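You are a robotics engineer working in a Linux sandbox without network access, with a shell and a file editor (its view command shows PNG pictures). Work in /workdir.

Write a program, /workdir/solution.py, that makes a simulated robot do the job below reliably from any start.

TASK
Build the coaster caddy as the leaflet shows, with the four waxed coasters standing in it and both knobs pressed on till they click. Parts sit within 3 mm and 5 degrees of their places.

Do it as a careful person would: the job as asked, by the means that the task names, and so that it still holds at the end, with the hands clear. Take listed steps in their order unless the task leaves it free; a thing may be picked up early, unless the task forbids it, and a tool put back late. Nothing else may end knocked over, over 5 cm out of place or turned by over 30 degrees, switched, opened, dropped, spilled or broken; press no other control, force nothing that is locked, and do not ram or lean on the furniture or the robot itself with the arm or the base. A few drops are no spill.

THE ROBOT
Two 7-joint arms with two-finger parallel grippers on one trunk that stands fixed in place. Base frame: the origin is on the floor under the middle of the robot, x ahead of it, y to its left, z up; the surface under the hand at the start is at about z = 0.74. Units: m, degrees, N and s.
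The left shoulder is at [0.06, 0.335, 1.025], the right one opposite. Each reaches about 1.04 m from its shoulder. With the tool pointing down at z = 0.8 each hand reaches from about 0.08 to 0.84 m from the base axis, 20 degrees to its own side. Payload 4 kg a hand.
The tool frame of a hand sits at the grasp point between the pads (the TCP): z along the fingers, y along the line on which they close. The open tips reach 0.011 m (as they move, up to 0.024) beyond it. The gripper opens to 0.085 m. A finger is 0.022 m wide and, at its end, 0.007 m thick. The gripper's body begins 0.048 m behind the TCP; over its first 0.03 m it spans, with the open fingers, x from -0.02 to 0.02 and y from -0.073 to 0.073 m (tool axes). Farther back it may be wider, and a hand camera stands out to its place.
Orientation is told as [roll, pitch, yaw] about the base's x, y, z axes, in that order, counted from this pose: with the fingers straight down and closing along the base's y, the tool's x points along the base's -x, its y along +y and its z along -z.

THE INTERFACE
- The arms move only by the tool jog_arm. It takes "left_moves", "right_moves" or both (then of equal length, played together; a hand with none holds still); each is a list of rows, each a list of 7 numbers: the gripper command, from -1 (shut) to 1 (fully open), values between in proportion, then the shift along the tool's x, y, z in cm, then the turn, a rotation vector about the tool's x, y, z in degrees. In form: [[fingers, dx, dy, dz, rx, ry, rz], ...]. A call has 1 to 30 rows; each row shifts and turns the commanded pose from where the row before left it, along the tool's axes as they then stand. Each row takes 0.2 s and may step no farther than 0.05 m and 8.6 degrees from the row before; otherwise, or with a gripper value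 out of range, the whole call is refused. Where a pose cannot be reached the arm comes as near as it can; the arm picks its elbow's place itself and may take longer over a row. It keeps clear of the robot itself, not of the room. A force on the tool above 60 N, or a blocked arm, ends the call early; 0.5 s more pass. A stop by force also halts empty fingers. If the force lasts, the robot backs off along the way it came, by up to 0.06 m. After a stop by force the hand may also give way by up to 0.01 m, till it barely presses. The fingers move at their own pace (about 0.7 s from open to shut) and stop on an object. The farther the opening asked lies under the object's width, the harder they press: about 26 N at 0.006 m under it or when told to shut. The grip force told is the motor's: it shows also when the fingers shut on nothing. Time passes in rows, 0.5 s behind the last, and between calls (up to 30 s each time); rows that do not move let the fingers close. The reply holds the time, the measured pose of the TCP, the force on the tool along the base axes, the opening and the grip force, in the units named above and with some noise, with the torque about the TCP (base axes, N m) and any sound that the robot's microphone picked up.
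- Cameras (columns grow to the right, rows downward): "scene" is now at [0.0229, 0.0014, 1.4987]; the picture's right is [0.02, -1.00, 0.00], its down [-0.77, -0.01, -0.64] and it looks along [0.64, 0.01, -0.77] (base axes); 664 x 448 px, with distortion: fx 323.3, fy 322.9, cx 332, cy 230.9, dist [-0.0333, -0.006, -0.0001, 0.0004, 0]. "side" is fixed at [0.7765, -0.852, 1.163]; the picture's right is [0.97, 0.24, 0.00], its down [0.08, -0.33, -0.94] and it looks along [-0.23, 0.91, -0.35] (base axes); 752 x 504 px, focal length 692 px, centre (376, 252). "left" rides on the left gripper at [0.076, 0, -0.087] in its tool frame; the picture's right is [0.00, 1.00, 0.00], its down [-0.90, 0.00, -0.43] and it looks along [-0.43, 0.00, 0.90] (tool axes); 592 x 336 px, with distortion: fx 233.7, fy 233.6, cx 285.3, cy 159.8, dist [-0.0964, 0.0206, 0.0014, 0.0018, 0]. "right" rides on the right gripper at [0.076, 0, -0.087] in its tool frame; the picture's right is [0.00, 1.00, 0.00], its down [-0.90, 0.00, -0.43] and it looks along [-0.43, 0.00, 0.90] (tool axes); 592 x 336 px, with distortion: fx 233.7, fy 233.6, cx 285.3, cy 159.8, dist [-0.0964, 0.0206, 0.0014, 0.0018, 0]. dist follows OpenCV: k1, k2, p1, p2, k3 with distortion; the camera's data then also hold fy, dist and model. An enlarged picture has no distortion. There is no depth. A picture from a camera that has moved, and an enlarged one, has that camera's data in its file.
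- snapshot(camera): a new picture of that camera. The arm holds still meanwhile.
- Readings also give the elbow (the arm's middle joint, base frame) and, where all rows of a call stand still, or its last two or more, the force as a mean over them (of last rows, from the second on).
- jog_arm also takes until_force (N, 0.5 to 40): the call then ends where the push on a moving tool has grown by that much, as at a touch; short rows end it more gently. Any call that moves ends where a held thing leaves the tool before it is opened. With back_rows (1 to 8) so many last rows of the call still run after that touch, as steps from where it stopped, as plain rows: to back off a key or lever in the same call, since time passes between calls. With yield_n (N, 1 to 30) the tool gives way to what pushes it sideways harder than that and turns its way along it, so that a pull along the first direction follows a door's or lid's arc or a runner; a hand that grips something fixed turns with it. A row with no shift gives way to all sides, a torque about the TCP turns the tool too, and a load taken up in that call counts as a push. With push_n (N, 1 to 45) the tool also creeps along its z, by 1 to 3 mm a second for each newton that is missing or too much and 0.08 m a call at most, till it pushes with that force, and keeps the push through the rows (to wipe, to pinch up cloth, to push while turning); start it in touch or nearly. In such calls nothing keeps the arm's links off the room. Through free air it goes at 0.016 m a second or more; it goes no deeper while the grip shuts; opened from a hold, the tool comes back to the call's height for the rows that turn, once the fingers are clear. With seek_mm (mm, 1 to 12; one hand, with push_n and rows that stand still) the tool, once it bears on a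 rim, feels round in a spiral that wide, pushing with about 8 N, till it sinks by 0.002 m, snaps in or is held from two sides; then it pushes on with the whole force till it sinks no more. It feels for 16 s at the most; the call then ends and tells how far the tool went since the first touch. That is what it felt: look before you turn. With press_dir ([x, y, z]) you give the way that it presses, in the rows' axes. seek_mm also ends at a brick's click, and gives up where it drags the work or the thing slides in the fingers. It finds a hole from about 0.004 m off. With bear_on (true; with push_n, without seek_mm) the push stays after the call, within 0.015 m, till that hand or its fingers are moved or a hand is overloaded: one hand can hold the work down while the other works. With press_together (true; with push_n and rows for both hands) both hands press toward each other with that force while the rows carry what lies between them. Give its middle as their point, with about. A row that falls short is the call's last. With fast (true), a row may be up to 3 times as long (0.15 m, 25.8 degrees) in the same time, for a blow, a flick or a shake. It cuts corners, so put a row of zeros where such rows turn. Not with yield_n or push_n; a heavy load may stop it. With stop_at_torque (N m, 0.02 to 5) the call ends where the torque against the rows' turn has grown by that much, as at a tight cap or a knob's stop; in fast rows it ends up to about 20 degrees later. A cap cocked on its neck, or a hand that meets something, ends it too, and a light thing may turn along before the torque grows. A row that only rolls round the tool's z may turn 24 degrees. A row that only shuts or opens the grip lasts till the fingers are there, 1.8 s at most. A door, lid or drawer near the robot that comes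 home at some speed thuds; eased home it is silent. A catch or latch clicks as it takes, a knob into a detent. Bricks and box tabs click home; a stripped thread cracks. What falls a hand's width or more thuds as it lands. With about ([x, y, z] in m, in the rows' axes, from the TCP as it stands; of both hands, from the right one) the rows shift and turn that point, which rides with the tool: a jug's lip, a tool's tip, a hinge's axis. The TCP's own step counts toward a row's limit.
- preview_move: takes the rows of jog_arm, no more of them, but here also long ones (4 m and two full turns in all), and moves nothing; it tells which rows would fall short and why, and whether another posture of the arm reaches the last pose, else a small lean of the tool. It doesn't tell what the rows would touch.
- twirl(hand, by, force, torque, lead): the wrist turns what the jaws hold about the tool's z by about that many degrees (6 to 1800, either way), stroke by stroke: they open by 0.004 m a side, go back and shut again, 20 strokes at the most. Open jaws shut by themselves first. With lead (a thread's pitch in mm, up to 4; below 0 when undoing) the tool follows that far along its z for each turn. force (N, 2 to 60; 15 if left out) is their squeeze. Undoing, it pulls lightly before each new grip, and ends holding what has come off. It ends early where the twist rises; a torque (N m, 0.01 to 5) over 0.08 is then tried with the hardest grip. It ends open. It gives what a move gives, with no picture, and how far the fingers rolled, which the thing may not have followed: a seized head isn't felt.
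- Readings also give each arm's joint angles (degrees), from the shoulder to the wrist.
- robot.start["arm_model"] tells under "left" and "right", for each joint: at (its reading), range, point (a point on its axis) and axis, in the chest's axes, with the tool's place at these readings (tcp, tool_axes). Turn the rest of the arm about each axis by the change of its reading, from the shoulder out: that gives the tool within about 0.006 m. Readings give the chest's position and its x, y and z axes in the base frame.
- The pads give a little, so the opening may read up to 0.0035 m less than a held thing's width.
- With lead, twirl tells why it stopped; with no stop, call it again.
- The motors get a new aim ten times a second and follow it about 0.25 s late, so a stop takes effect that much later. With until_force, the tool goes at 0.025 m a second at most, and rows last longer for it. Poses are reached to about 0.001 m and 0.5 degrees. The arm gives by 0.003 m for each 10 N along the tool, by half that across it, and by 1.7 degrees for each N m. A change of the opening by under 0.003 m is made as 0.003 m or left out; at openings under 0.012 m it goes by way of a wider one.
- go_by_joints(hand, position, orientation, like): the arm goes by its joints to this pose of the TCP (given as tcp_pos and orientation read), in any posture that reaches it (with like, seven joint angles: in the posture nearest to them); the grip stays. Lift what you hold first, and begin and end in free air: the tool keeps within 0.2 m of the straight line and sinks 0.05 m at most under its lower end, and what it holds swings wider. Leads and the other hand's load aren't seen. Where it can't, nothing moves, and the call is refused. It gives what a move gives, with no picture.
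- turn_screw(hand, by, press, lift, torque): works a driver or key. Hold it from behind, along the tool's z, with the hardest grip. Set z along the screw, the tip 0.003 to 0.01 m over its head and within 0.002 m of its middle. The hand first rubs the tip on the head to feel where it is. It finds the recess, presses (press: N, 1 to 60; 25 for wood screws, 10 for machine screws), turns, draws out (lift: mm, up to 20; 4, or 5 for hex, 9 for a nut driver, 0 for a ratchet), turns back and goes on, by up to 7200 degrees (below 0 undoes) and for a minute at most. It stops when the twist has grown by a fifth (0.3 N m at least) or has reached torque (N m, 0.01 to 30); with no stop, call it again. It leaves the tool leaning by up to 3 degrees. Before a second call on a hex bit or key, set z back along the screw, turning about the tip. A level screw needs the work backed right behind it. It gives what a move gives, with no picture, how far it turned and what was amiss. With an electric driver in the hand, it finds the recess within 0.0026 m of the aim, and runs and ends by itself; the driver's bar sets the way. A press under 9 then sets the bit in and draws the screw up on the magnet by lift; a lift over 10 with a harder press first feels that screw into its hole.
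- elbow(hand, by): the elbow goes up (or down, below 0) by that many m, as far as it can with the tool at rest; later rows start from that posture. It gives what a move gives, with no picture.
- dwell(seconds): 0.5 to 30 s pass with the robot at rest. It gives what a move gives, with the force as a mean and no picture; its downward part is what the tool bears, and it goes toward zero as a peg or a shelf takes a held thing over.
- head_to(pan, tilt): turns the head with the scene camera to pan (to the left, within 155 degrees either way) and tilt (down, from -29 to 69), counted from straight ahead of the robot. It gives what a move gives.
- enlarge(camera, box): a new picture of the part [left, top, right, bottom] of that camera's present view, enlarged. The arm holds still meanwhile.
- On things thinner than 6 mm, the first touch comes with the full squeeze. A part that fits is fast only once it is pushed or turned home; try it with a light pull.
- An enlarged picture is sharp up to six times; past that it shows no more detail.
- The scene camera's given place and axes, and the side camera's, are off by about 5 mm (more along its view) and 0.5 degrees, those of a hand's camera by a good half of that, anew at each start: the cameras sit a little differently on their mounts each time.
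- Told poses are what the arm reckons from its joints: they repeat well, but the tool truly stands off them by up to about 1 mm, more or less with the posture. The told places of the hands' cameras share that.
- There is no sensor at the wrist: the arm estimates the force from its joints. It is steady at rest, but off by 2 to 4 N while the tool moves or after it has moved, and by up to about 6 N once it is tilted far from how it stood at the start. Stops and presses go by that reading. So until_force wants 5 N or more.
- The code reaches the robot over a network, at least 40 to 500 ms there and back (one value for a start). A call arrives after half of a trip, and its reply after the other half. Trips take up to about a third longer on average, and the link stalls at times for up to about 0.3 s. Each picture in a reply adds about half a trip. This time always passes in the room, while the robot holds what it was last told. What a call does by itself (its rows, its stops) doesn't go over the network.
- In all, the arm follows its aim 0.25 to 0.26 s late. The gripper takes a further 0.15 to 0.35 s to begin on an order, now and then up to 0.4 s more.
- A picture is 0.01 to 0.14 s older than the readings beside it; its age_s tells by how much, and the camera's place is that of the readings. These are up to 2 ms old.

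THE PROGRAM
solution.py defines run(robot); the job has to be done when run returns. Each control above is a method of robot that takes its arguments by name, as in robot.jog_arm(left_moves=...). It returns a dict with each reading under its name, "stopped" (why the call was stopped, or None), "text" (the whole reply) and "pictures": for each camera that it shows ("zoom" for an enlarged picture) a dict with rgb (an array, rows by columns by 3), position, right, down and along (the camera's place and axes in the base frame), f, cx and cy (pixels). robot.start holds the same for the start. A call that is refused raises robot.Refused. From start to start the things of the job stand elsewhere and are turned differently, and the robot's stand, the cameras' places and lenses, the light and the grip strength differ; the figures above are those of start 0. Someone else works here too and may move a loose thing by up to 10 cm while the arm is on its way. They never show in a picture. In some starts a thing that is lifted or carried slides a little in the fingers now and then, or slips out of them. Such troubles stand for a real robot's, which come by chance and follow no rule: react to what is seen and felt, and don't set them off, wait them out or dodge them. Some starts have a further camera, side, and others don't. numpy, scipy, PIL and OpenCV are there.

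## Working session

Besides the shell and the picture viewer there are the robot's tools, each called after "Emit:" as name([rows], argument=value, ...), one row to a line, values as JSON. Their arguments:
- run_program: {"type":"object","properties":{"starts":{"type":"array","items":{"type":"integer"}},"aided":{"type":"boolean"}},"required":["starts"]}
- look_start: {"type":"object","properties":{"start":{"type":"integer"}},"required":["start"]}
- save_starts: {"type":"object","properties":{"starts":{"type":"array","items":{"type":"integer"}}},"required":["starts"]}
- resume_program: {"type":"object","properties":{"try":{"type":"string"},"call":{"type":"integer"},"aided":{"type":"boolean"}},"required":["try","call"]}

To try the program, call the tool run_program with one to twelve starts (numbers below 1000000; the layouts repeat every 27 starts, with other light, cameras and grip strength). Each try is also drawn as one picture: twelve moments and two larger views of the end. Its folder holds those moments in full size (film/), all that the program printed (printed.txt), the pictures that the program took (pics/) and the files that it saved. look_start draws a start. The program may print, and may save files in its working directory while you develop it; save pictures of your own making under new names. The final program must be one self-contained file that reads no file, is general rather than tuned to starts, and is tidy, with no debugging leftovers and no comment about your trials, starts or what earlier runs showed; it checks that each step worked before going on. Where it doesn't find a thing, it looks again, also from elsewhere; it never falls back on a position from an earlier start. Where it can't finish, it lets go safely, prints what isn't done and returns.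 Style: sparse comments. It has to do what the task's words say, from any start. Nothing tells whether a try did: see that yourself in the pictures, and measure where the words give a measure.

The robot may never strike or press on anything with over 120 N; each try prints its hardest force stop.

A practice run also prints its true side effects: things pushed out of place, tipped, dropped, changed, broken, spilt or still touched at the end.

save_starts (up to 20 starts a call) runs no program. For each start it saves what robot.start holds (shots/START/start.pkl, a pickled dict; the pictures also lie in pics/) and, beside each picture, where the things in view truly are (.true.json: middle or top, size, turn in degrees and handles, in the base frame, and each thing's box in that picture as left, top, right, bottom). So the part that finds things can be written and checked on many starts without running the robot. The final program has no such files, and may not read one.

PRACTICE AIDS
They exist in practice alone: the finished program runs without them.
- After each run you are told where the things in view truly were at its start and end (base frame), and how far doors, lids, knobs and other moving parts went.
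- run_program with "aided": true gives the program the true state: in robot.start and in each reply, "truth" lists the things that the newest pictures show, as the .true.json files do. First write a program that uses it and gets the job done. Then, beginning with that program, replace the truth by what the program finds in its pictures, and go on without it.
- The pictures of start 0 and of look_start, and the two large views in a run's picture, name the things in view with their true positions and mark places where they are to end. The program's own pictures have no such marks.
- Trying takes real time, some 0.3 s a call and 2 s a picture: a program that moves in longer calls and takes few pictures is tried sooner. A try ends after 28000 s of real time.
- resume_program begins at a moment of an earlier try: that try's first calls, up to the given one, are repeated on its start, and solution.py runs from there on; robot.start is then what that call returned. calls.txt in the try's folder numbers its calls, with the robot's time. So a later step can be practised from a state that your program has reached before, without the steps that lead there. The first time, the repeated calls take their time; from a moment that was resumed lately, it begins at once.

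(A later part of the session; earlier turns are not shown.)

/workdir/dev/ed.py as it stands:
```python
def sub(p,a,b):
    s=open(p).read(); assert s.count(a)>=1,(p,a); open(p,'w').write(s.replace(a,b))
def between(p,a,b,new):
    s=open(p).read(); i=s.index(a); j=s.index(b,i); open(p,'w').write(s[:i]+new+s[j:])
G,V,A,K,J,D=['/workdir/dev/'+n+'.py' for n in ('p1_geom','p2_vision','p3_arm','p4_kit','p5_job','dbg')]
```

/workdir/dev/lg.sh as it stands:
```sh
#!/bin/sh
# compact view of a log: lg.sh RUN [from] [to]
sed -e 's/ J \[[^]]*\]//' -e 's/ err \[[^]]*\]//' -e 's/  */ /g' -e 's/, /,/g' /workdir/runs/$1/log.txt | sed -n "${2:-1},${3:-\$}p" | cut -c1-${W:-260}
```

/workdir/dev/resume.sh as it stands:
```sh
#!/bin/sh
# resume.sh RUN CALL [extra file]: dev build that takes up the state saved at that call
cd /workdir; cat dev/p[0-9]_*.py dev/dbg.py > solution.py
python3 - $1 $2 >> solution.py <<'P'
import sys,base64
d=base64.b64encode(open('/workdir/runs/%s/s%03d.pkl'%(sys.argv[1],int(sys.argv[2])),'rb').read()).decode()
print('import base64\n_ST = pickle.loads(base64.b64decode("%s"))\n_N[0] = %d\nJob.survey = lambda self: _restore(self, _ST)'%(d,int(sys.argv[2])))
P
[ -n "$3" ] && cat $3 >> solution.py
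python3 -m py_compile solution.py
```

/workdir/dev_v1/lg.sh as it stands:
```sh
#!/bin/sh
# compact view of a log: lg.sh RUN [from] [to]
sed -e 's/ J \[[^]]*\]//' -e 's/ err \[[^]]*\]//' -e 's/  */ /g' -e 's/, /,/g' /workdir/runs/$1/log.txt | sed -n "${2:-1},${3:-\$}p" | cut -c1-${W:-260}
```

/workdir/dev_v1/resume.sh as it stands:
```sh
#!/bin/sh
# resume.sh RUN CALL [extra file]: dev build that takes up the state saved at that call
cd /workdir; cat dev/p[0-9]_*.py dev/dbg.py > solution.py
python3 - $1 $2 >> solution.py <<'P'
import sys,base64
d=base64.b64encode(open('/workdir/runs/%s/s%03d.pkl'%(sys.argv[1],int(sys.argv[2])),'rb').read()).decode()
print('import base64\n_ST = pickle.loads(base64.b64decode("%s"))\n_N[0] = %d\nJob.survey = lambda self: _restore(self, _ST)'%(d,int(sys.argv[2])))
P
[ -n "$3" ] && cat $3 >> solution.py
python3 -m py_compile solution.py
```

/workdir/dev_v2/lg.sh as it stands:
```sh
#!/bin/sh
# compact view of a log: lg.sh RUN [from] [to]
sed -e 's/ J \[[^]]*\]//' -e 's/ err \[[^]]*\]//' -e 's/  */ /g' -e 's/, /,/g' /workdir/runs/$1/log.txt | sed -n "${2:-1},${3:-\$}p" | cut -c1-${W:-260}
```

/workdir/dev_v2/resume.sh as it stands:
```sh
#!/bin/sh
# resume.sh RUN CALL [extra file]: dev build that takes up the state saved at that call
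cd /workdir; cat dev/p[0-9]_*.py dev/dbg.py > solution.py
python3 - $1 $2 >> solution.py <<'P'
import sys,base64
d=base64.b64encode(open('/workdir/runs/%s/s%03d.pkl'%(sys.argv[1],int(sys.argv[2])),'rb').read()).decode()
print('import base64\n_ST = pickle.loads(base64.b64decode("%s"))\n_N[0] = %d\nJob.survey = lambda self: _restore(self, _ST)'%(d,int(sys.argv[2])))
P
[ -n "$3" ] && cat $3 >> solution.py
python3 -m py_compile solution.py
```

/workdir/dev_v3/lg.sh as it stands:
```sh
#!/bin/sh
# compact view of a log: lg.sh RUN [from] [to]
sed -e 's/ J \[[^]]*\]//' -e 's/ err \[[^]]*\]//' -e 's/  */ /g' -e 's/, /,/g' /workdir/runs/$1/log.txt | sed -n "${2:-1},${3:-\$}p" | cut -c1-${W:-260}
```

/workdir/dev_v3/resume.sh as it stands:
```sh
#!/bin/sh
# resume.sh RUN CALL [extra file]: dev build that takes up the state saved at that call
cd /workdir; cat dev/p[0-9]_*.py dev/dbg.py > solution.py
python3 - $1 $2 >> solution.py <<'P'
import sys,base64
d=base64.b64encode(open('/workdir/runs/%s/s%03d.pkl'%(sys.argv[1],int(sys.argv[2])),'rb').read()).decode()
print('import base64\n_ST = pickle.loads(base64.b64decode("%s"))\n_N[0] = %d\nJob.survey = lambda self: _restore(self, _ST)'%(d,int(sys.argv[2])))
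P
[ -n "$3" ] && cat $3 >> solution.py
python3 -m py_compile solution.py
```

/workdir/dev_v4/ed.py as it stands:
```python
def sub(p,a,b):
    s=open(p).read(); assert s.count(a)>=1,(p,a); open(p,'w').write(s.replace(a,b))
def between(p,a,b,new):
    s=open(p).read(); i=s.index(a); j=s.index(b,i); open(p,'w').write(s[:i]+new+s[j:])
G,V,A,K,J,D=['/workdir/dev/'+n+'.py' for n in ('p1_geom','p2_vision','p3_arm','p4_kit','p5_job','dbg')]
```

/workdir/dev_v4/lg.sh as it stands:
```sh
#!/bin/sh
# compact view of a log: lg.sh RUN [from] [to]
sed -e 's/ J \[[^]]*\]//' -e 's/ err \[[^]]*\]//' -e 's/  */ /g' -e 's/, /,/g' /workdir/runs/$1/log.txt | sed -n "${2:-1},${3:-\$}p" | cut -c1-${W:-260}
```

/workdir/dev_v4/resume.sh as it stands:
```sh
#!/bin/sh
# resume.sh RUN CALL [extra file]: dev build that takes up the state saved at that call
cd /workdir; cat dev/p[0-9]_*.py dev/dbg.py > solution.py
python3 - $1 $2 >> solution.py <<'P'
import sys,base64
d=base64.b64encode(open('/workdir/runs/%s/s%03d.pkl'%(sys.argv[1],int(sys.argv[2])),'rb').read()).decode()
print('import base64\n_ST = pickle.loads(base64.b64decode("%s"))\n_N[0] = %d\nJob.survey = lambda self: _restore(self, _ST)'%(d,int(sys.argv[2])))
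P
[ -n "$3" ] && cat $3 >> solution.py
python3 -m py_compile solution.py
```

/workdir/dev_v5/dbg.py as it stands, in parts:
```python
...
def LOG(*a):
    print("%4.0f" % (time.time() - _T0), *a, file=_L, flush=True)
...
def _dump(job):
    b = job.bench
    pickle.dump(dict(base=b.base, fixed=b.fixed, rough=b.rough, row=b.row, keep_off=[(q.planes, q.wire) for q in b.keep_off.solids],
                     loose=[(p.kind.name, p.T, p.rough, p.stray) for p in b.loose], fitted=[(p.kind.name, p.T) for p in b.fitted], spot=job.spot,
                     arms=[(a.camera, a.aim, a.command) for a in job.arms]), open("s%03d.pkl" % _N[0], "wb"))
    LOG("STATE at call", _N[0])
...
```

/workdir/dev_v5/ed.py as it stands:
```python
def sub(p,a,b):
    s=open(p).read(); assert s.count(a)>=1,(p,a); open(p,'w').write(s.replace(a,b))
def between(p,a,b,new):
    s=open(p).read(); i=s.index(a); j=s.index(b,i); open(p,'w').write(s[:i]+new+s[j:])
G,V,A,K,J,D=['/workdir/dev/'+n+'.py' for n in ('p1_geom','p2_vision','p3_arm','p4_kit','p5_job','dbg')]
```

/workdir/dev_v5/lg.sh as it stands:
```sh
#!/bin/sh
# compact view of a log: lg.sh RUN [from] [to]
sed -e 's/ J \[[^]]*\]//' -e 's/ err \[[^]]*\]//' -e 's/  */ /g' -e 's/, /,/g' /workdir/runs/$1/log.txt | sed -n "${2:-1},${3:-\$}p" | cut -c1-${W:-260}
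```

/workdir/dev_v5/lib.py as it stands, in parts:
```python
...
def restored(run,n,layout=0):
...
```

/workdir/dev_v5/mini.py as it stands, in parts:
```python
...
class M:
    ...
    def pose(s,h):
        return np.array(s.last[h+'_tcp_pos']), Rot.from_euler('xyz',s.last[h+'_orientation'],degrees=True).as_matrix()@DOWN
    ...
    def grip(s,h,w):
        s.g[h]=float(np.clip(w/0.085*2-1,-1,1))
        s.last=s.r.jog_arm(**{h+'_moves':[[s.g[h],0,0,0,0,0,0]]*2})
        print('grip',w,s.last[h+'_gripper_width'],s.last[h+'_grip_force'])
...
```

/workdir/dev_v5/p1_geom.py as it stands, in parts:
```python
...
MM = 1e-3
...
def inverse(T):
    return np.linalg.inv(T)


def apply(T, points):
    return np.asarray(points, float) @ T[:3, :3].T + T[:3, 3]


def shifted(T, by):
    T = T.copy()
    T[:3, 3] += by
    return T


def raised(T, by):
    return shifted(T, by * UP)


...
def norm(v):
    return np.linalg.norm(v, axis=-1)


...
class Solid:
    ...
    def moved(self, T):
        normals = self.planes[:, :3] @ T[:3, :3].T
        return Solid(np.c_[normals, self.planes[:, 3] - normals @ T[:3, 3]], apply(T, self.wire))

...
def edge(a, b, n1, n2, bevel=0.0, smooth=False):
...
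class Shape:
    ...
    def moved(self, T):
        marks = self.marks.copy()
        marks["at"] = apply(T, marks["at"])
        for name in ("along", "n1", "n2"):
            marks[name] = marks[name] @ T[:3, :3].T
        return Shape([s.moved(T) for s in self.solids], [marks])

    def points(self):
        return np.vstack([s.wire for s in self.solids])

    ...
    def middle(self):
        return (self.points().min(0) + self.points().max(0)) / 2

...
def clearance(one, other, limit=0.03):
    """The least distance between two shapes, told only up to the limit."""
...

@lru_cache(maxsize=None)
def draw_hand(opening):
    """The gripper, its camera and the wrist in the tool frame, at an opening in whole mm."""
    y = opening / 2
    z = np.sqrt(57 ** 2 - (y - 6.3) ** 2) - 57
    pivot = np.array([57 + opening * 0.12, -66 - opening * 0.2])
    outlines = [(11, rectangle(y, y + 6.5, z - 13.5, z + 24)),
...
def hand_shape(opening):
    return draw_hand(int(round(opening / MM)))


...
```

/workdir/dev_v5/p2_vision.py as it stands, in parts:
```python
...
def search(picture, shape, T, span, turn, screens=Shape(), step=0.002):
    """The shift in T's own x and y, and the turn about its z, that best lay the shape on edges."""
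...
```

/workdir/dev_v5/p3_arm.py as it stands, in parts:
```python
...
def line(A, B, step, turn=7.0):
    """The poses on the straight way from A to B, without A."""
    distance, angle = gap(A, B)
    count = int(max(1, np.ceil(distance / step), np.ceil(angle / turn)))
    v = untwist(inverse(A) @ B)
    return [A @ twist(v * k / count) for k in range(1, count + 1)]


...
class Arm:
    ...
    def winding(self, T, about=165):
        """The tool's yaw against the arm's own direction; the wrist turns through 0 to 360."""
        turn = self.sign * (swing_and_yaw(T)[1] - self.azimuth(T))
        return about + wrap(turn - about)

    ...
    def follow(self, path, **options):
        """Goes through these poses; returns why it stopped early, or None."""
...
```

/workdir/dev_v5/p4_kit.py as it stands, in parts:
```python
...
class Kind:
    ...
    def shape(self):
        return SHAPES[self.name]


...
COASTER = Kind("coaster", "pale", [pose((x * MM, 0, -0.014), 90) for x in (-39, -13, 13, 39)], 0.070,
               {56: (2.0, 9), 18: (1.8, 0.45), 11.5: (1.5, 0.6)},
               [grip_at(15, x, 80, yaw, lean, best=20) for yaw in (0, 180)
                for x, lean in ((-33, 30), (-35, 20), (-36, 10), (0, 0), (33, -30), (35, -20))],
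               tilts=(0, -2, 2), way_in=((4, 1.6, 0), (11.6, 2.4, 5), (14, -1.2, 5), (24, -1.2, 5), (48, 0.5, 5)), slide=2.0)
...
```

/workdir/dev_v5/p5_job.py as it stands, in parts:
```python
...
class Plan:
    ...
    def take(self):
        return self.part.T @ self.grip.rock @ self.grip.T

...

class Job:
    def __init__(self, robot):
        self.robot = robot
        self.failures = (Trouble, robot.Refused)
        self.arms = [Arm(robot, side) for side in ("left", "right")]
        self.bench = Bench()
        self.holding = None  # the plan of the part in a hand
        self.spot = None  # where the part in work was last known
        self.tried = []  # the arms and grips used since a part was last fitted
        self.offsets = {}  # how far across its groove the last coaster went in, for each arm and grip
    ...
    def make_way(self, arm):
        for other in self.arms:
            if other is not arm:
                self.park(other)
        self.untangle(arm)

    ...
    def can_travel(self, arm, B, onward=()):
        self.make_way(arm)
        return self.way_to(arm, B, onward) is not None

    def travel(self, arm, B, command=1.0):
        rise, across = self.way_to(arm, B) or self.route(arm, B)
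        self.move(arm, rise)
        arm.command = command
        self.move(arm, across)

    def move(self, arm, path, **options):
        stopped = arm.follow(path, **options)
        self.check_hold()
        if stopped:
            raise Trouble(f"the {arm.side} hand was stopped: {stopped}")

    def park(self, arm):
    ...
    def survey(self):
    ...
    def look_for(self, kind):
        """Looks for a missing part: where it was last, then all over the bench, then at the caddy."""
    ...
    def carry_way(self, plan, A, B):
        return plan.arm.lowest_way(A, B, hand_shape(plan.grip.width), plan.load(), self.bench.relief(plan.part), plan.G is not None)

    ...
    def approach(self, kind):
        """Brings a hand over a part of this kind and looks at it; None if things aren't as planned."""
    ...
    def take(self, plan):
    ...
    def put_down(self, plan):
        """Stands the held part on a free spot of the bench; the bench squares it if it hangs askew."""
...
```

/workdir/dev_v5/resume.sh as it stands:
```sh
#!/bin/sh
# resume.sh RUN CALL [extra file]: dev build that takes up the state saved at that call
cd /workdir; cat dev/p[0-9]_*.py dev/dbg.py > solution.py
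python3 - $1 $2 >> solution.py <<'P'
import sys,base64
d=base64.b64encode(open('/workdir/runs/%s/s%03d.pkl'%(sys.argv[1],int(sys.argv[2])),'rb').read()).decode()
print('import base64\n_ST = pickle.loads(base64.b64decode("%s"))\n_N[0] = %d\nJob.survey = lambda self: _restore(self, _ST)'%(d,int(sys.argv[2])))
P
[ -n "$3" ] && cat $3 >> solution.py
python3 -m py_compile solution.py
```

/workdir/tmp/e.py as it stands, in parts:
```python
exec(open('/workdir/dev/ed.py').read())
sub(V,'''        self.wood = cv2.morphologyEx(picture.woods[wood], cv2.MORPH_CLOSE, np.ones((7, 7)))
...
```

```bash
cd /workdir && grep -H -E "HELD" runs/0{22,23,25,26,28}_*/log.txt | python3 -c "
import sys,re
for l in sys.stdin:
    m=re.search(r'runs/(\S+)/log.*\[(.*)\] tilt (\S+)',l)
    v=[float(x) for x in m.group(2).split()]
    if max(map(abs,v))>2.2: print(m.group(1),v,m.group(3))
"
```

```text
022_start58 [-0.4, -0.5, 3.9] 92
022_start60 [-0.1, -0.1, 2.4] 0
022_start61 [-1.1, 0.1, 2.7] 92
022_start61 [0.1, -2.3, 3.4] 0
022_start61 [0.1, -2.0, 3.5] 0
022_start62 [2.5, -0.8, -0.4] 3
022_start65 [1.3, -2.4, 3.8] 0
022_start65 [-3.0, 1.6, 3.7] 0
022_start67 [1.7, 2.7, 2.8] 0
023_start55 [1.4, -0.3, 3.6] 0
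023_start55 [-1.4, 1.0, 4.5] 0
023_start58 [-1.2, 0.1, 3.8] 92
023_start58 [-1.3, 0.2, 3.6] 92
023_start58 [1.1, 1.6, 2.3] 0
023_start60 [-0.5, 0.1, 9.2] 3
023_start60 [-0.2, 0.1, 9.6] 11
023_start60 [0.5, 0.2, 9.4] 5
023_start60 [-2.2, 1.5, 3.3] 0
025_start19 [-6.3, -0.8, 13.3] 0
025_start62 [1.5, 0.3, -3.5] 0
025_start62 [11.4, 0.3, 6.3] 3
025_start62 [1.5, 0.6, 12.9] 0
025_start62 [2.3, 0.3, 13.0] 0
025_start62 [1.6, 0.6, 13.2] 0
025_start62 [3.0, -0.3, 13.4] 0
025_start62 [2.3, 0.2, 13.4] 0
025_start62 [2.7, -0.3, 12.5] 0
025_start62 [2.2, 0.1, 12.7] 0
025_start62 [1.9, -0.3, 13.1] 0
025_start62 [2.4, -0.1, 13.2] 0
025_start62 [2.9, 0.1, 13.4] 0
025_start62 [1.9, -0.5, 12.9] 0
025_start62 [1.8, -0.1, 13.1] 0
025_start62 [2.7, -0.0, 13.7] 0
025_start62 [2.5, 0.2, 13.0] 0
025_start62 [2.3, -0.2, 13.3] 0
025_start62 [1.6, -0.2, 13.6] 0
025_start62 [2.1, 0.1, 12.9] 0
025_start62 [2.1, 0.1, 13.0] 0
025_start62 [1.5, -0.2, 13.5] 0
025_start62 [1.8, -0.3, 13.8] 0
025_start62 [1.7, -0.2, 7.3] 0
025_start62 [2.5, 0.6, 13.1] 0
025_start62 [2.8, -0.6, 13.2] 0
025_start62 [2.6, 0.2, 12.9] 0
025_start62 [2.8, 0.2, 13.6] 0
025_start62 [2.5, -0.1, 13.6] 0
025_start62 [2.5, 0.2, 13.2] 0
025_start63 [-2.9, -0.4, -4.2] 88
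025_start63 [-3.2, 0.5, -3.2] 88
025_start63 [-0.1, 0.3, -3.6] 0
025_start63 [0.6, 0.9, 2.9] 0
025_start65 [0.8, 0.2, -2.3] 0
025_start65 [0.5, 0.7, -2.8] 0
026_start11 [-2.7, -0.0, 0.5] 0
026_start11 [-3.5, -0.1, -2.9] 92
026_start14 [7.8, 1.4, -19.3] 8
026_start14 [-2.5, -0.2, -0.6] 91
026_start16 [0.9, 0.2, -5.5] 0
026_start16 [1.8, -0.1, -8.4] 0
026_start16 [1.2, 0.3, -4.7] 1
026_start19 [0.1, 0.1, -5.1] 1
026_start2 [-0.3, 1.5, -2.3] 0
026_start2 [-2.6, -0.5, -0.6] 92
026_start2 [0.6, 1.1, -5.6] 0
026_start58 [-0.2, -0.3, -2.8] 0
026_start62 [2.0, 0.3, -2.4] 3
026_start62 [-2.7, -0.6, 0.1] 92
026_start62 [-2.3, 0.0, 0.0] 92
026_start62 [2.4, -0.0, -0.2] 0
026_start8 [0.6, -0.9, -11.9] 3
026_start8 [-1.7, 0.3, -3.4] 92
028_start14 [-0.4, -0.4, -2.5] 0
028_start14 [0.4, -0.3, -3.8] 1
028_start14 [-2.5, 0.5, 0.2] 92
028_start14 [1.0, 0.9, -4.0] 0
028_start2 [-2.8, -0.1, 0.0] 92
028_start21 [48.9, -0.8, -21.8] 38
028_start21 [50.0, -1.1, -22.0] 39
028_start23 [3.2, -2.1, -1.7] 0
028_start23 [-3.3, 2.3, -1.3] 0
028_start23 [-3.7, -0.6, -0.4] 0
028_start23 [-3.2, 0.6, 3.9] 46
028_start23 [-3.3, 0.4, 3.4] 1
028_start23 [3.2, -0.3, 2.9] 0
028_start23 [-3.8, 2.6, 0.2] 93
028_start23 [-3.3, 2.4, -0.5] 92
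028_start23 [-3.1, 2.6, -0.0] 92
028_start24 [0.8, -0.2, 3.0] 92
028_start24 [7.3, -0.1, 12.0] 92
028_start26 [-2.6, 1.5, -2.8] 92
```

```bash
cd /workdir && grep -E "STATE|PLAN" runs/028_start18/log.txt | cut -c1-150 | head -14; W=250 dev/lg.sh 028_start21 | sed -n '/#72 snapshot/,$p' | head -40; cat dev/h.py; cat dev/lib.py | head -60
```

```text
  13 STATE at call 5
  17 PLAN end piece right cost 0.55 part (445.9 -274.2 760.0 | [0.  0.  0.2]) grip (0.0 0.0 123.0 | [0. 0. 0.]) rock 0 seat (66.0 0.0 0.0 | [  0.   0.
  52 STATE at call 27
  54 PLAN end piece right cost 0.35 part (435.0 -336.2 760.0 | [0.  0.  0.1]) grip (0.0 0.0 123.0 | [  0.   0. 180.]) rock 0 seat (-66.0 0.0 0.0 | [  
  98 STATE at call 49
 102 PLAN rail right cost 0.48 part (269.8 111.1 740.0 | [ 0.   0.  84.3]) grip (0.0 0.0 29.0 | [  0.   0. 180.]) rock 0 seat (0.0 55.0 16.0 | [0. 0. 
 170 STATE at call 86
 173 PLAN rail right cost 0.99 part (326.0 62.4 740.0 | [ 0.   0.  74.3]) grip (-25.0 0.0 29.0 | [  0.   0. 180.]) rock 0 seat (0.0 -55.0 16.0 | [0. 0
 249 STATE at call 123
 252 PLAN coaster right cost 2.21 part (434.6 59.4 745.0 | [0.  0.  0.2]) grip (-43.2 0.0 102.6 | [  0. -20.   0.]) rock 0 seat (39.0 0.0 -14.0 | [  0
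 284 STATE at call 148
 285 PLAN coaster right cost 4.13 part (434.5 105.4 745.0 | [0.  0.  0.2]) grip (-43.2 0.0 102.6 | [  0. -20.   0.]) rock 0 seat (13.0 0.0 -14.0 | [  
 327 STATE at call 173
 329 PLAN coaster right cost 4.29 part (434.3 151.4 745.0 | [0.  0.  0.2]) grip (-43.2 0.0 102.6 | [  0. -20.   0.]) rock 0 seat (-13.0 0.0 -14.0 | [ 
 149 #72 snapshot left
 149 fit check_base sup 1.00 m 0.85 n 396 chg [ 0.79 -1.98 -0.8 -0.05 -0.19 -0.03] (411.1 -145.0 759.2 | [-0. -0.2 -0. ])
 149 fit check_part sup 0.41 m 0.24 n 150 chg [-1.49 -2.29 -0.18 0.01 0.02 -1.83] (323.4 -490.2 739.8 | [ 0. 0. -1.8])
 149 fit check_part sup 0.99 m 0.83 n 156 chg [ 0.46 -0.8 -0.04 -0.07 -0.06 0.07] (327.4 -504.7 740.0 | [-0.1 -0.1 0.1])
 149 fit check_part sup 0.95 m 0.94 n 21 chg [ 1.92 -0.12 -0.31 -0.01 -0.01 -0. ] (332.3 -355.7 739.7 | [-0. -0. 0.])
 149 fit check_part sup 0.95 m 0.94 n 21 chg [-0.08 -0.12 -0.32 -0.01 -0.01 -0. ] (332.3 -355.7 739.7 | [-0. -0. 0.])
 149 fit check_part sup 0.91 m 0.78 n 185 chg [ 0.52 -1.04 0.41 -0.06 -0.11 -0.3 ] (399.3 -308.2 746.4 | [-0.1 -0.1 -0.3])
 149 fit check_part sup 0.91 m 0.77 n 185 chg [ 0.49 0.97 0.41 -0.07 -0.11 0.81] (399.3 -308.2 746.4 | [-0.1 -0.1 -0.3])
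 150 #73 t133 l 4 [0.289,-0.2318,0.8323] [-0.3,44.9,144.6] F [-1.0,-0.3,0.9] w 0.0463 
 153 #74 t137 l 14 {'until_force': 10} [0.289,-0.2318,0.7649] [0.2,45.1,145.1] F [-0.7,0.8,1.2] w 0.0463 
 154 #75 t138 l 2 [0.289,-0.2318,0.7652] [0.3,45.1,145.1] F [-0.8,0.8,1.2] w 0.03 
 158 #77 snapshot left
 159 #78 preview left hand would fall short: row 18,19,20,21,22,23,24,25,26,27 (row 18: joint 3,5 at its end (1 is at the shoulder); short by 0.004 m and 4.0 degrees; 
 161 #79 preview left hand would fall short: row 18,19,20,21,22,23,24,25,26,27 (row 18: joint 3,5 at its end (1 is at the shoulder); short by 0.004 m and 3.0 degrees; 
 162 #80 preview left hand would fall short: row 19,20,21,22,23,24,25,26,27 (row 19: joint 3,5 at its end (1 is at the shoulder); short by 0.008 m and 9.0 degrees; anot
 162 TROUBLE there is no place to put the end piece down
 164 #81 preview left hand would fall short: row 18,19,20,21,22,23,24,25,26,27 (row 18: joint 3,5 at its end (1 is at the shoulder); short by 0.004 m and 4.0 degrees; 
 165 #82 preview left hand would fall short: row 18,19,20,21,22,23,24,25,26,27 (row 18: joint 3,5 at its end (1 is at the shoulder); short by 0.004 m and 3.0 degrees; 
 166 #83 preview left hand would fall short: row 19,20,21,22,23,24,25,26,27 (row 19: joint 3,5 at its end (1 is at the shoulder); short by 0.008 m and 9.0 degrees; anot
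 166 TROUBLE there is no place to put the end piece down
 168 #84 preview left hand would fall short: row 18,19,20,21,22,23,24,25,26,27 (row 18: joint 3,5 at its end (1 is at the shoulder); short by 0.004 m and 4.0 degrees; 
 169 #85 preview left hand would fall short: row 18,19,20,21,22,23,24,25,26,27 (row 18: joint 3,5 at its end (1 is at the shoulder); short by 0.004 m and 3.0 degrees; 
 170 #86 preview left hand would fall short: row 19,20,21,22,23,24,25,26,27 (row 19: joint 3,5 at its end (1 is at the shoulder); short by 0.008 m and 9.0 degrees; anot
 170 TROUBLE there is no place to put the end piece down
 172 #87 preview left hand would fall short: row 18,19,20,21,22,23,24,25,26,27 (row 18: joint 3,5 at its end (1 is at the shoulder); short by 0.004 m and 4.0 degrees; 
 174 #88 preview left hand would fall short: row 18,19,20,21,22,23,24,25,26,27 (row 18: joint 3,5 at its end (1 is at the shoulder); short by 0.004 m and 3.0 degrees; 
 175 #89 preview left hand would fall short: row 19,20,21,22,23,24,25,26,27 (row 19: joint 3,5 at its end (1 is at the shoulder); short by 0.008 m and 9.0 degrees; anot
 175 TROUBLE there is no place to put the end piece down
 179 #90 preview left hand would fall short: row 18,19,20,21,22,23,24,25,26,27 (row 18: joint 3,5 at its end (1 is at the shoulder); short by 0.004 m and 4.0 degrees; 
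 180 #91 preview left hand would fall short: row 18,19,20,21,22,23,24,25,26,27 (row 18: joint 3,5 at its end (1 is at the shoulder); short by 0.004 m and 3.0 degrees; 
 181 #92 preview left hand would fall short: row 19,20,21,22,23,24,25,26,27 (row 19: joint 3,5 at its end (1 is at the shoulder); short by 0.008 m and 9.0 degrees; anot
 181 TROUBLE there is no place to put the end piece down
 183 #93 preview left hand would fall short: row 18,19,20,21,22,23,24,25,26,27 (row 18: joint 3,5 at its end (1 is at the shoulder); short by 0.004 m and 4.0 degrees; 
 184 #94 preview left hand would fall short: row 18,19,20,21,22,23,24,25,26,27 (row 18: joint 3,5 at its end (1 is at the shoulder); short by 0.004 m and 3.0 degrees; 
 186 #95 preview left hand would fall short: row 19,20,21,22,23,24,25,26,27 (row 19: joint 3,5 at its end (1 is at the shoulder); short by 0.008 m and 9.0 degrees; anot
 186 TROUBLE there is no place to put the end piece down
 188 #96 preview left hand would fall short: row 18,19,20,21,22,23,24,25,26,27 (row 18: joint 3,5 at its end (1 is at the shoulder); short by 0.004 m and 4.0 degrees; 
 189 #97 preview left hand would fall short: row 18,19,20,21,22,23,24,25,26,27 (row 18: joint 3,5 at its end (1 is at the shoulder); short by 0.004 m and 3.0 degrees; 
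 190 #98 preview left hand would fall short: row 19,20,21,22,23,24,25,26,27 (row 19: joint 3,5 at its end (1 is at the shoulder); short by 0.008 m and 9.0 degrees; anot
 190 TROUBLE there is no place to put the end piece down
exec(open('/workdir/dev/lib.py').read().replace('os.path.abspath(__file__)','"/workdir/dev/x"'))
import os,sys,pickle,json,time,glob
_d=os.path.dirname(os.path.abspath(__file__))
for _f in sorted(glob.glob(_d+'/p[0-9]_*.py')): exec(compile(open(_f).read(),_f,'exec'))
np.set_printoptions(precision=2,suppress=True,linewidth=200)
def draw(pic,shapes,screens=None,k=2,cols=((0,255,255),(255,0,255),(255,255,0))):
    im=cv2.resize(np.ascontiguousarray(pic.data['rgb']),None,fx=k,fy=k,interpolation=cv2.INTER_CUBIC)
    for i,s in enumerate(shapes):
        m=pic.visible(s,total(shapes[:i]+shapes[i+1:])+(screens or Shape()))
        if len(m):
            for u in pic.project(m['at']): cv2.circle(im,tuple(int(round(v*16)) for v in (u+.5)*k-.5),14,cols[i%len(cols)],-1,cv2.LINE_AA,4)
    return im
def save(name,ims,cols=2):
    h=max(i.shape[0] for i in ims); w=max(i.shape[1] for i in ims)
    W=np.zeros((h*((len(ims)+cols-1)//cols),w*cols,3),np.uint8)
    for n,i in enumerate(ims): W[(n//cols)*h:(n//cols)*h+i.shape[0],(n%cols)*w:(n%cols)*w+i.shape[1]]=i
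    cv2.imwrite(name,W[...,::-1])
def tcp(r,h):
    ro,pi,ya=r[h+'_orientation']; return pose(r[h+'_tcp_pos'],ya,pi,ro)@DOWN
def show(v): return np.r_[v[:3]*1000,np.degrees(v[3:])]
def truth_of(s):
    out=[]
    for f in sorted(glob.glob(f'/workdir/shots/{s}/pics/*.true.json')):
        for t in json.load(open(f))['things']:
            if not any(u['name']==t['name'] and u['centre']==t['centre'] for u in out): out.append(t)
    return out
def wire(im,pic,shape,k,col=(255,0,255)):
    for s in shape.solids:
        for u in pic.project(s.wire):
            if abs(u).max()<5000: cv2.circle(im,tuple(int(round(v)) for v in (u+.5)*k-.5),1,col,-1)
    return im
class _Rb:
    Refused=KeyError
    def preview_move(s,**k): return {'text':''}
def restored(run,n,layout=0):
    r=_Rb(); r.start=pickle.load(open(f'/workdir/shots/{layout}/start.pkl','rb'))
    job=Job(r); b=job.bench; st=pickle.load(open(f'/workdir/runs/{run}/s{n:03d}.pkl','rb')); K={k.name:k for k in STEPS}
    b.base, b.fixed, b.rough, b.keep_off = st["base"], st["fixed"], st["rough"], Shape([Solid(*q) for q in st["keep_off"]])
    b.row = st["row"]
    job.spot=st.get("spot"); b.loose = [Part(K[n], *r) for n, *r in st["loose"]]; b.fitted = [Part(K[n], T) for n, T in st["fitted"]]
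    for a, v in zip(job.arms, st["arms"]):
        a.camera, a.aim, a.command = v; a.T=a.aim; a.joints=[0]*6+[180-a.winding(a.T)]
    return job
```

```bash
cd /workdir && cat > tmp/e2.py <<'E'

def _build(self):
    self.survey()
    plan = self.approach(COASTER)
    self.take(plan)
    arm, b = plan.arm, self.bench
    P = b.row @ pose((-0.37, -0.075, 0.0), 90)
    P = min([P, P @ pose(yaw=180)], key=lambda P: abs(arm.winding(P @ inverse(plan.G)) - 170))
    T = P @ inverse(plan.G)
    self.move(arm, self.carry_way(plan, arm.aim, T)[0])
    self.move(arm, line(arm.aim, raised(T, 0.001), 0.002))
    # tip it toward the front
    sgn = np.sign(P[:3, 1] @ b.row[:3, 1])
    E = P @ pose((0, -sgn * 0.0075, 0))
    self.move(arm, [E @ pose(roll=sgn * a) @ inverse(E) @ raised(T, 0.001) for a in range(3, 34, 3)])
    self.holding = None
    arm.grip(0.085)
    self.move(arm, line(arm.aim, raised(arm.aim, 0.07), 0.01))
    self.spot = apply(E, (0, -sgn * 0.045, 0.01))
    self.look_for(COASTER)
    _dump(self)
    for a in self.arms: self.park(a)
    _dump(self)
Job.build = _build
E
dev/resume.sh 028_start18 123 tmp/e2.py
```

```text
(no output)
```

Emit:
resume_program(try="028_start18", call=123, aided=true)

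```text
start 18: the program ran to its end; ended at 310 s after 49 calls; force stops 0; side effects: none; picture: runs/029_start18/film.png
truly, at the start (base frame, m): caddy base middle [0.453, -0.138, 0.75], turned -95.0 degrees; waxed coaster middle [0.435, 0.199, 0.792], turned 0.0 degrees; waxed coaster middle [0.435, 0.153, 0.792], turned 0.0 degrees; waxed coaster middle [0.435, 0.107, 0.792], turned 0.0 degrees; waxed coaster middle [0.435, 0.061, 0.792], turned 0.0 degrees; caddy end piece middle [0.435, -0.273, 0.83], turned -90.0 degrees; caddy rail middle [0.26, 0.117, 0.751], turned -96.0 degrees; caddy end piece middle [0.435, -0.337, 0.83], turned -90.0 degrees; caddy rail middle [0.326, 0.063, 0.751], turned -106.0 degrees; caddy handle bar middle [0.299, -0.123, 0.746], turned 97.0 degrees; caddy knob middle [0.305, -0.301, 0.751], turned 71.0 degrees; caddy knob middle [0.556, -0.332, 0.751], turned 2.0 degrees; red hose plug middle [0.395, -0.478, 0.747], turned -90.0 degrees; coaster caddy leaflet middle [0.65, -0.045, 0.873], turned -90.0 degrees; red hose plug middle [0.395, -0.532, 0.747], turned -90.0 degrees; red trainer hose middle [0.303, -0.543, 0.744]
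truly, at the end (base frame, m): caddy base middle [0.448, -0.164, 0.75], turned -93.0 degrees; waxed coaster middle [0.435, 0.199, 0.792], turned 0.0 degrees; waxed coaster middle [0.435, 0.153, 0.792], turned 0.0 degrees; waxed coaster middle [0.435, 0.107, 0.792], turned 0.0 degrees; waxed coaster middle [0.358, 0.027, 0.76], turned -166.0 degrees; caddy end piece middle [0.452, -0.099, 0.831], turned -93.0 degrees; caddy rail middle [0.394, -0.162, 0.787], turned -93.0 degrees; caddy end piece middle [0.445, -0.231, 0.831], turned -93.0 degrees; caddy rail middle [0.503, -0.168, 0.787], turned -93.0 degrees; caddy handle bar middle [0.299, -0.123, 0.746], turned 97.0 degrees; caddy knob middle [0.305, -0.301, 0.751], turned 71.0 degrees; caddy knob middle [0.556, -0.332, 0.751], turned 2.0 degrees; green trainer hose middle [0.303, -0.655, 0.744]; red trainer hose middle [0.303, -0.543, 0.744]; green hose plug middle [0.395, -0.644, 0.747], turned -90.0 degrees
```

```bash
cd /workdir && W=200 dev/lg.sh 029_start18 | grep -v "fit check" | cut -c1-200 | sed -n '6,60p'
```

```text
 187 #129 snapshot right
 189 #130 t236 r 4 [0.3918,0.0618,0.9087] [0.0,-20.0,-0.2] F [-0.7,-1.3,-0.2] w 0.0307 
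 192 #131 t239 r 13 {'until_force': 10} [0.3923,0.062,0.8474] [-0.1,-20.0,-0.2] F [-0.9,0.5,-0.2] w 0.0307 
 194 #132 t240 r 2 [0.3923,0.062,0.8475] [-0.1,-20.0,-0.1] F [-0.8,0.5,-0.3] w 0.0148 
 196 #134 snapshot right
 202 #135 t248 r 27 [0.3518,0.0578,0.8811] [-0.3,-20.2,-138.1] F [-0.1,0.7,1.6] w 0.0148 
 205 #136 t250 r 6 [0.4119,0.0631,0.8807] [-0.1,-19.9,-179.8] F [-1.4,0.0,1.5] w 0.0148 
 209 #137 t254 r 19 [0.4122,0.0651,0.8611] [-0.1,-20.0,-179.5] F [-5.3,-2.5,31.7] w 0.0151 
 213 #138 t257 r 11 [0.4185,0.0095,0.8287] [-37.2,-15.7,-168.7] F [3.6,5.7,27.5] w 0.0168 
 215 #139 t259 r 2 [0.412,0.0051,0.8133] [-34.5,-16.4,-168.3] F [-1.2,2.6,1.1] w 0.0853 
 218 #140 t261 r 7 [0.4127,0.0047,0.8832] [-34.5,-16.3,-168.4] F [-1.1,1.7,2.4] w 0.0853 
 218 #141 preview every row is in reach
 219 #142 preview every row is in reach
 221 #143 t263 r 5 [0.4121,0.0046,0.9737] [-34.6,-16.6,-168.5] F [-1.9,1.8,0.7] w 0.0853 
 225 #144 t269 r 27 [0.3029,0.0105,0.8722] [4.2,-27.6,-7.1] F [1.3,0.5,0.2] w 0.0853 
 226 #145 t270 r 1 [0.2986,0.0109,0.872] [-0.1,-30.1,0.0] F [0.6,-0.8,0.5] w 0.0853 
 227 #147 snapshot right
 228 #148 preview every row is in reach
 228 #149 preview every row is in reach
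 228 #150 t273 r 1 [0.2983,0.011,0.8721] [0.0,-30.0,-0.1] F [0.9,-0.8,0.7] w 0.0853 
 231 #151 t279 r 27 [0.3879,-0.005,0.8849] [-6.3,-8.0,177.0] F [-2.2,0.8,1.5] w 0.0853 
 232 #152 t280 r 4 [0.4005,-0.008,0.8855] [0.0,-15.3,149.9] F [-1.5,2.2,1.8] w 0.0853 
 235 #154 snapshot right
 235 #155 preview every row is in reach
 236 #156 preview every row is in reach
 236 #157 t282 r 1 [0.4003,-0.0077,0.8858] [-0.1,-15.3,150.1] F [-1.7,2.1,1.5] w 0.0853 
 238 #158 t287 r 18 [0.3685,0.0469,0.8856] [0.0,-14.9,-89.9] F [0.5,1.1,1.6] w 0.0853 
 239 #160 snapshot right
 239 #161 preview every row is in reach
 240 #162 preview every row is in reach
 240 #163 t289 r 1 [0.369,0.0469,0.8876] [0.1,-14.8,-90.0] F [0.8,1.0,1.3] w 0.0853 
 243 #164 t295 r 27 [0.3685,-0.104,0.9492] [0.1,-29.9,89.9] F [-0.2,1.1,-0.5] w 0.0853 
 245 #166 snapshot right
 251 locate score 0.42 match 0.72 n 543 (314.0 15.3 747.6 | [-74.2 0.1 -75.7])
 251 LOCATED coaster True loose [('(314.0 15.3 747.6 | [-74.2 0.1 -75.7])',array([358.3,26.5,760.5]))] fitted 4
 251 truth [([0.435,0.199,0.792],0.0,90),([0.435,0.153,0.792],0.0,90),([0.435,0.107,0.792],0.0,90),([0.358,0.027,0.76],-166.0,16),([0.65,-0.045,0.873],-90.0,0)]
 251 STATE at call 166
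 254 #167 preview every row is in reach
 254 #168 t304 r 1 [0.3684,-0.1045,0.9558] [0.0,-29.9,89.8] F [0.3,0.6,-0.5] w 0.0853 
 256 #169 t310 r 23 [0.1274,-0.7491,1.0803] [-0.1,-0.2,-130.1] F [-1.5,0.7,1.7] w 0.0853 
 256 STATE at call 169
 258 #170 snapshot left
 258 FINAL left [('caddy base',[0.448,-0.164,0.75],-93.0,0),('waxed coaster',[0.435,0.199,0.792],0.0,90),('waxed coaster',[0.435,0.153,0.792],0.0,90),('waxed coaster',[0.435,0.107,0.792],0.0,90),('wax
 258 #171 snapshot right
 258 FINAL right [('caddy base',[0.448,-0.164,0.75],-93.0,0),('waxed coaster',[0.435,0.199,0.792],0.0,90),('waxed coaster',[0.435,0.153,0.792],0.0,90),('waxed coaster',[0.435,0.107,0.792],0.0,90),('wa
 259 #172 snapshot scene
 259 FINAL scene [('caddy base',[0.448,-0.164,0.75],-93.0,0),('waxed coaster',[0.435,0.199,0.792],0.0,90),('waxed coaster',[0.435,0.153,0.792],0.0,90),('waxed coaster',[0.435,0.107,0.792],0.0,90),('wa
 259 end
```

View /workdir/runs/029_start18/film.png

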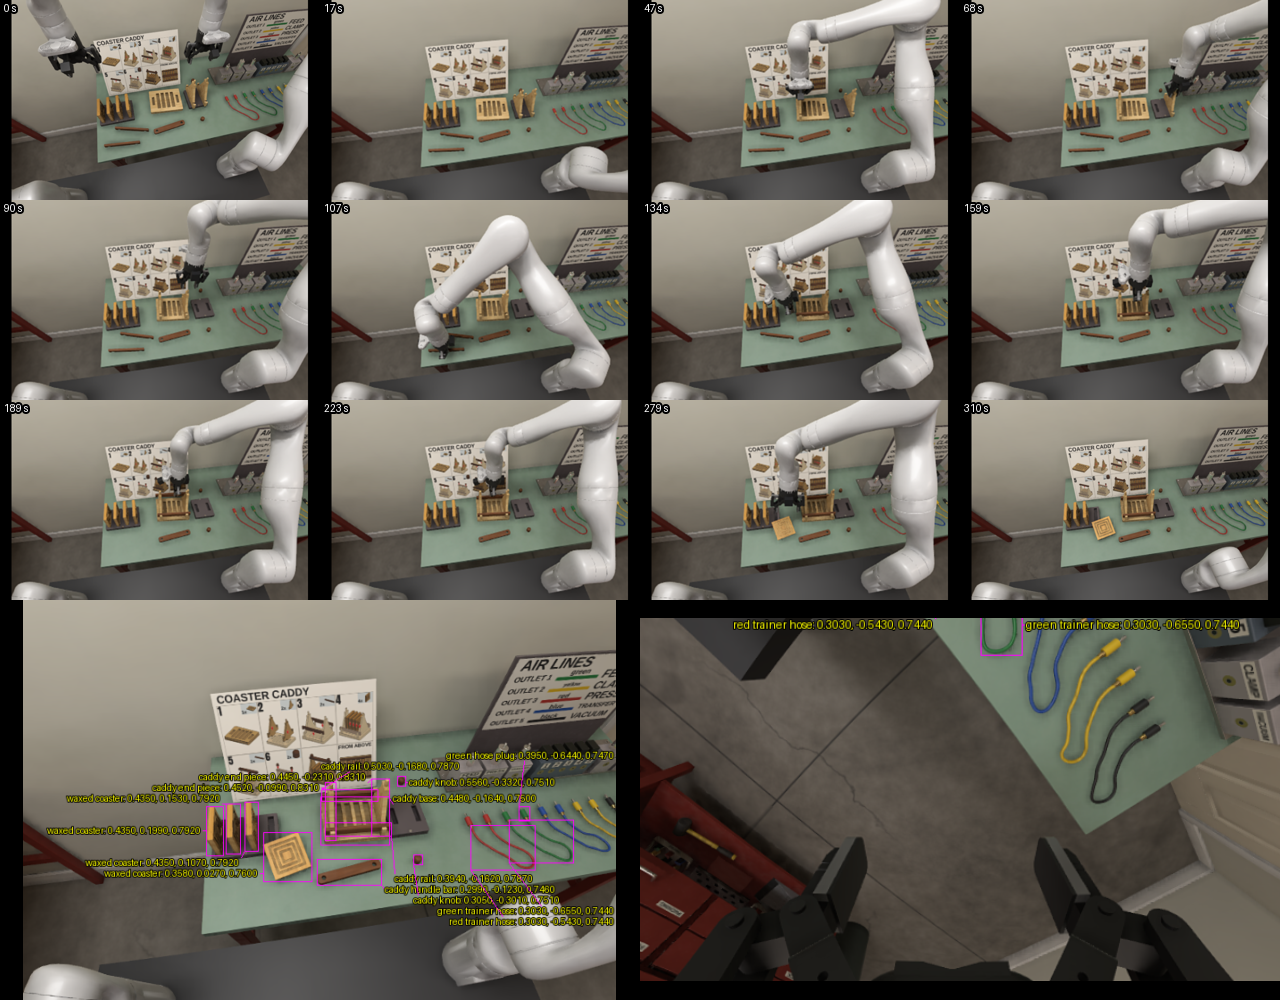

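```bash
cd /workdir
cat > tmp/ed1.py <<'E'
exec(open('/workdir/dev/ed.py').read())
sub(G,'''@lru_cache(maxsize=None)
def draw_hand(opening):
    """The gripper, its camera and the wrist in the tool frame, at an opening in whole mm."""
    y = opening / 2
    z = np.sqrt(57 ** 2 - (y - 6.3) ** 2) - 57
''','''def finger_length(opening):
    """How far the tips reach beyond the TCP."""
    return np.sqrt(0.057 ** 2 - (opening / 2 - 0.0063) ** 2) - 0.033


@lru_cache(maxsize=None)
def draw_hand(opening):
    """The gripper, its camera and the wrist in the tool frame, at an opening in whole mm."""
    y, z = opening / 2, finger_length(opening * MM) / MM - 24
''')
sub(J,'''class Job:
''','''class Roll:
    """Turns a flat part up about its far bottom edge, with one finger tip on its top and the other on its near side."""

    def __init__(self, part, quarter, shift, finger):
        _, thick, length = np.ptp(part.kind.shape.points(), axis=0)
        C = part.T @ pose(part.kind.shape.middle(), pitch=quarter)
        self.edge = C @ pose(yaw=180 * (C[2, 1] < 0)) @ pose((shift, -thick / 2, -length / 2))
        self.slope = np.degrees(np.arctan2(self.edge[2, 2], self.edge[2, 1]))
        near, top = np.array([(0, thick / 2, length), (0, thick, 0.18 * length)])
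        self.part, self.opening, self.near = part, norm(near - top), apply(self.edge, near)
        lean = np.degrees(np.arcsin(thick / 2 / self.opening))
        self.start = self.edge @ pose((near + top) / 2, roll=90 + lean) @ pose((0, 0, -finger_length(self.opening)), 90 - 90 * finger)

    def turn(self, angle):
        return self.edge @ pose(roll=self.slope - angle) @ inverse(self.edge)

    def angles(self):
        return np.linspace(self.slope, 90, 22)

    def path(self):
        """The hand turns with the part at first; then the near finger alone pushes on."""
        turns = [(self.turn(angle), self.turn(min(angle, 55))) for angle in self.angles()]
        return [shifted(hand @ self.start, apply(own, self.near) - apply(hand, self.near)) for own, hand in turns]


class Job:
''')
E
python3 tmp/ed1.py
cat > tmp/t1.py <<'E'
exec(open('/workdir/dev/h.py').read())
job=restored('029_start18',169,18); b=job.bench
part=[p for p in b.loose if p.stray][0]
print(part.T)
for q,f in product((0,90,180,270),(1,-1)):
    r=Roll(part,q,0,f); path=r.path()
    tips=[apply(inverse(r.edge)@r.start,(0,s*r.opening/2,finger_length(r.opening)))*1000 for s in (1,-1)]
    things=b.things(part)
    print(q,f,'slope %.1f'%r.slope,'edge',r.edge[:3,3]*1000,r.edge[2,0].round(3),tips,'z',r.start[:3,2],path[-1][:3,2])
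    print('    room',[round(1000*clearance(hand_shape(r.opening).moved(T),things),1) for T in path[::4]],[(a.side,round(max(map(a.strain,path)),2)) for a in job.arms])
E
python3 tmp/t1.py
```

```text
[[ 0.25  0.26  0.93  0.31]
 [-0.97  0.07  0.24  0.02]
 [-0.   -0.96  0.27  0.75]
 [ 0.    0.    0.    1.  ]]
0 1 slope 15.8 edge [315.98  15.81 740.35] 0.001 [array([-0. ,  7.5, 95. ]), array([-0. , 15. , 17.1])] z [ 0.17  0.04 -0.98] [ 0.74  0.19 -0.65]
    room [np.float64(11.7), 30.0, 30.0, np.float64(29.5), 30.0, 30.0] [('left', np.float64(0.89)), ('right', np.float64(0.82))]
0 -1 slope 15.8 edge [315.98  15.81 740.35] 0.001 [array([-0. , 15. , 17.1]), array([-0. ,  7.5, 95. ])] z [ 0.17  0.04 -0.98] [ 0.74  0.19 -0.65]
    room [np.float64(11.7), 30.0, 30.0, np.float64(29.5), 30.0, 30.0] [('left', 0.0), ('right', np.float64(0.88))]
90 1 slope -0.1 edge [348.6   73.08 753.3 ] 0.272 [array([ 0. ,  7.5, 95. ]), array([ 0. , 15. , 17.1])] z [ 0.24  0.16 -0.96] [ 0.36 -0.69 -0.63]
    room [np.float64(13.6), np.float64(19.1), np.float64(19.2), np.float64(19.2), np.float64(24.6), 30.0] [('left', np.float64(2.74)), ('right', np.float64(0.38))]
90 -1 slope -0.1 edge [348.6   73.08 753.3 ] 0.272 [array([ 0. , 15. , 17.1]), array([ 0. ,  7.5, 95. ])] z [ 0.24  0.16 -0.96] [ 0.36 -0.69 -0.63]
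    room [np.float64(13.6), np.float64(19.1), np.float64(19.2), np.float64(19.2), np.float64(24.6), 30.0] [('left', np.float64(2.74)), ('right', np.float64(0.38))]
180 1 slope -15.8 edge [404.61  38.29 766.15] -0.001 [array([ 0. ,  7.5, 95. ]), array([ 0. , 15. , 17.1])] z [ 0.35  0.09 -0.93] [-0.74 -0.19 -0.65]
    room [np.float64(13.3), np.float64(22.2), np.float64(20.0), np.float64(18.5), np.float64(18.2), np.float64(3.6)] [('left', np.float64(0.29)), ('right', np.float64(2.39))]
180 -1 slope -15.8 edge [404.61  38.29 766.15] -0.001 [array([ 0. , 15. , 17.1]), array([ 0. ,  7.5, 95. ])] z [ 0.35  0.09 -0.93] [-0.74 -0.19 -0.65]
    room [np.float64(13.3), np.float64(22.2), np.float64(20.0), np.float64(18.5), np.float64(18.2), np.float64(3.6)] [('left', np.float64(0.83)), ('right', np.float64(2.39))]
270 1 slope 0.1 edge [371.99 -18.99 753.19] -0.272 [array([-0. ,  7.5, 95. ]), array([ 0. , 15. , 17.1])] z [ 0.29 -0.03 -0.96] [-0.02  0.78 -0.63]
    room [np.float64(16.5), np.float64(27.1), np.float64(12.1), np.float64(-0.3), np.float64(-2.6), np.float64(-2.1)] [('left', np.float64(1.37)), ('right', np.float64(0.87))]
270 -1 slope 0.1 edge [371.99 -18.99 753.19] -0.272 [array([-0. , 15. , 17.1]), array([ 0. ,  7.5, 95. ])] z [ 0.29 -0.03 -0.96] [-0.02  0.78 -0.63]
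    room [np.float64(16.5), np.float64(27.1), np.float64(12.1), np.float64(-0.3), np.float64(-2.8), np.float64(-2.1)] [('left', np.float64(1.37)), ('right', np.float64(0.51))]
```

```bash
cd /workdir && cat > tmp/e3.py <<'E'

def _tr(self, arm, name="coaster"):
    r = self.robot.snapshot(camera=arm.side)
    LOG("   TRUTH", [(t["centre"], t["yaw"], t["tilt"]) for t in r["truth"] if name in t["name"] and "leaflet" not in t["name"] and norm(t["centre"] - arm.T[:3, 3]) < 0.085])
def _roll(self, arm, roll, sink=0.003):
    path = roll.path()
    up, back = roll.edge[:3, 1], roll.edge[:3, 2]
    over = shifted(roll.start, 0.005 * back + 0.003 * up)
    self.make_way(arm)
    LOG("can", self.can_travel(arm, raised(over, 0.04), [over] + path))
    self.travel(arm, raised(over, 0.04))
    arm.grip(roll.opening + 0.002)
    self.move(arm, line(arm.aim, over, 0.005), until_force=8)
    self.move(arm, line(over, shifted(roll.start, 0.002 * up), 0.002))
    _tr(self, arm)
    arm.follow(line(arm.aim, raised(roll.start, -sink), 0.001))
    arm.grip(roll.opening - 0.003)
    _tr(self, arm)
    for k in range(0, 22, 4):
        arm.follow([raised(T, -sink) for T in path[k:k + 4]])
        _tr(self, arm)
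    arm.follow(line(arm.aim, raised(arm.aim, 0.07), 0.005))
    _tr(self, arm)
def _build(self):
    self.survey()
    part = [p for p in self.bench.loose if p.stray][0]
    _roll(self, self.arms[0], Roll(part, 0, 0, -1))
Job.build = _build
E
dev/resume.sh 029_start18 169 tmp/e3.py; tail -3 runs/029_start18/calls.txt | cut -c1-150
```

```text
170 309.7 s snapshot
171 309.9 s snapshot
172 310.1 s snapshot
```

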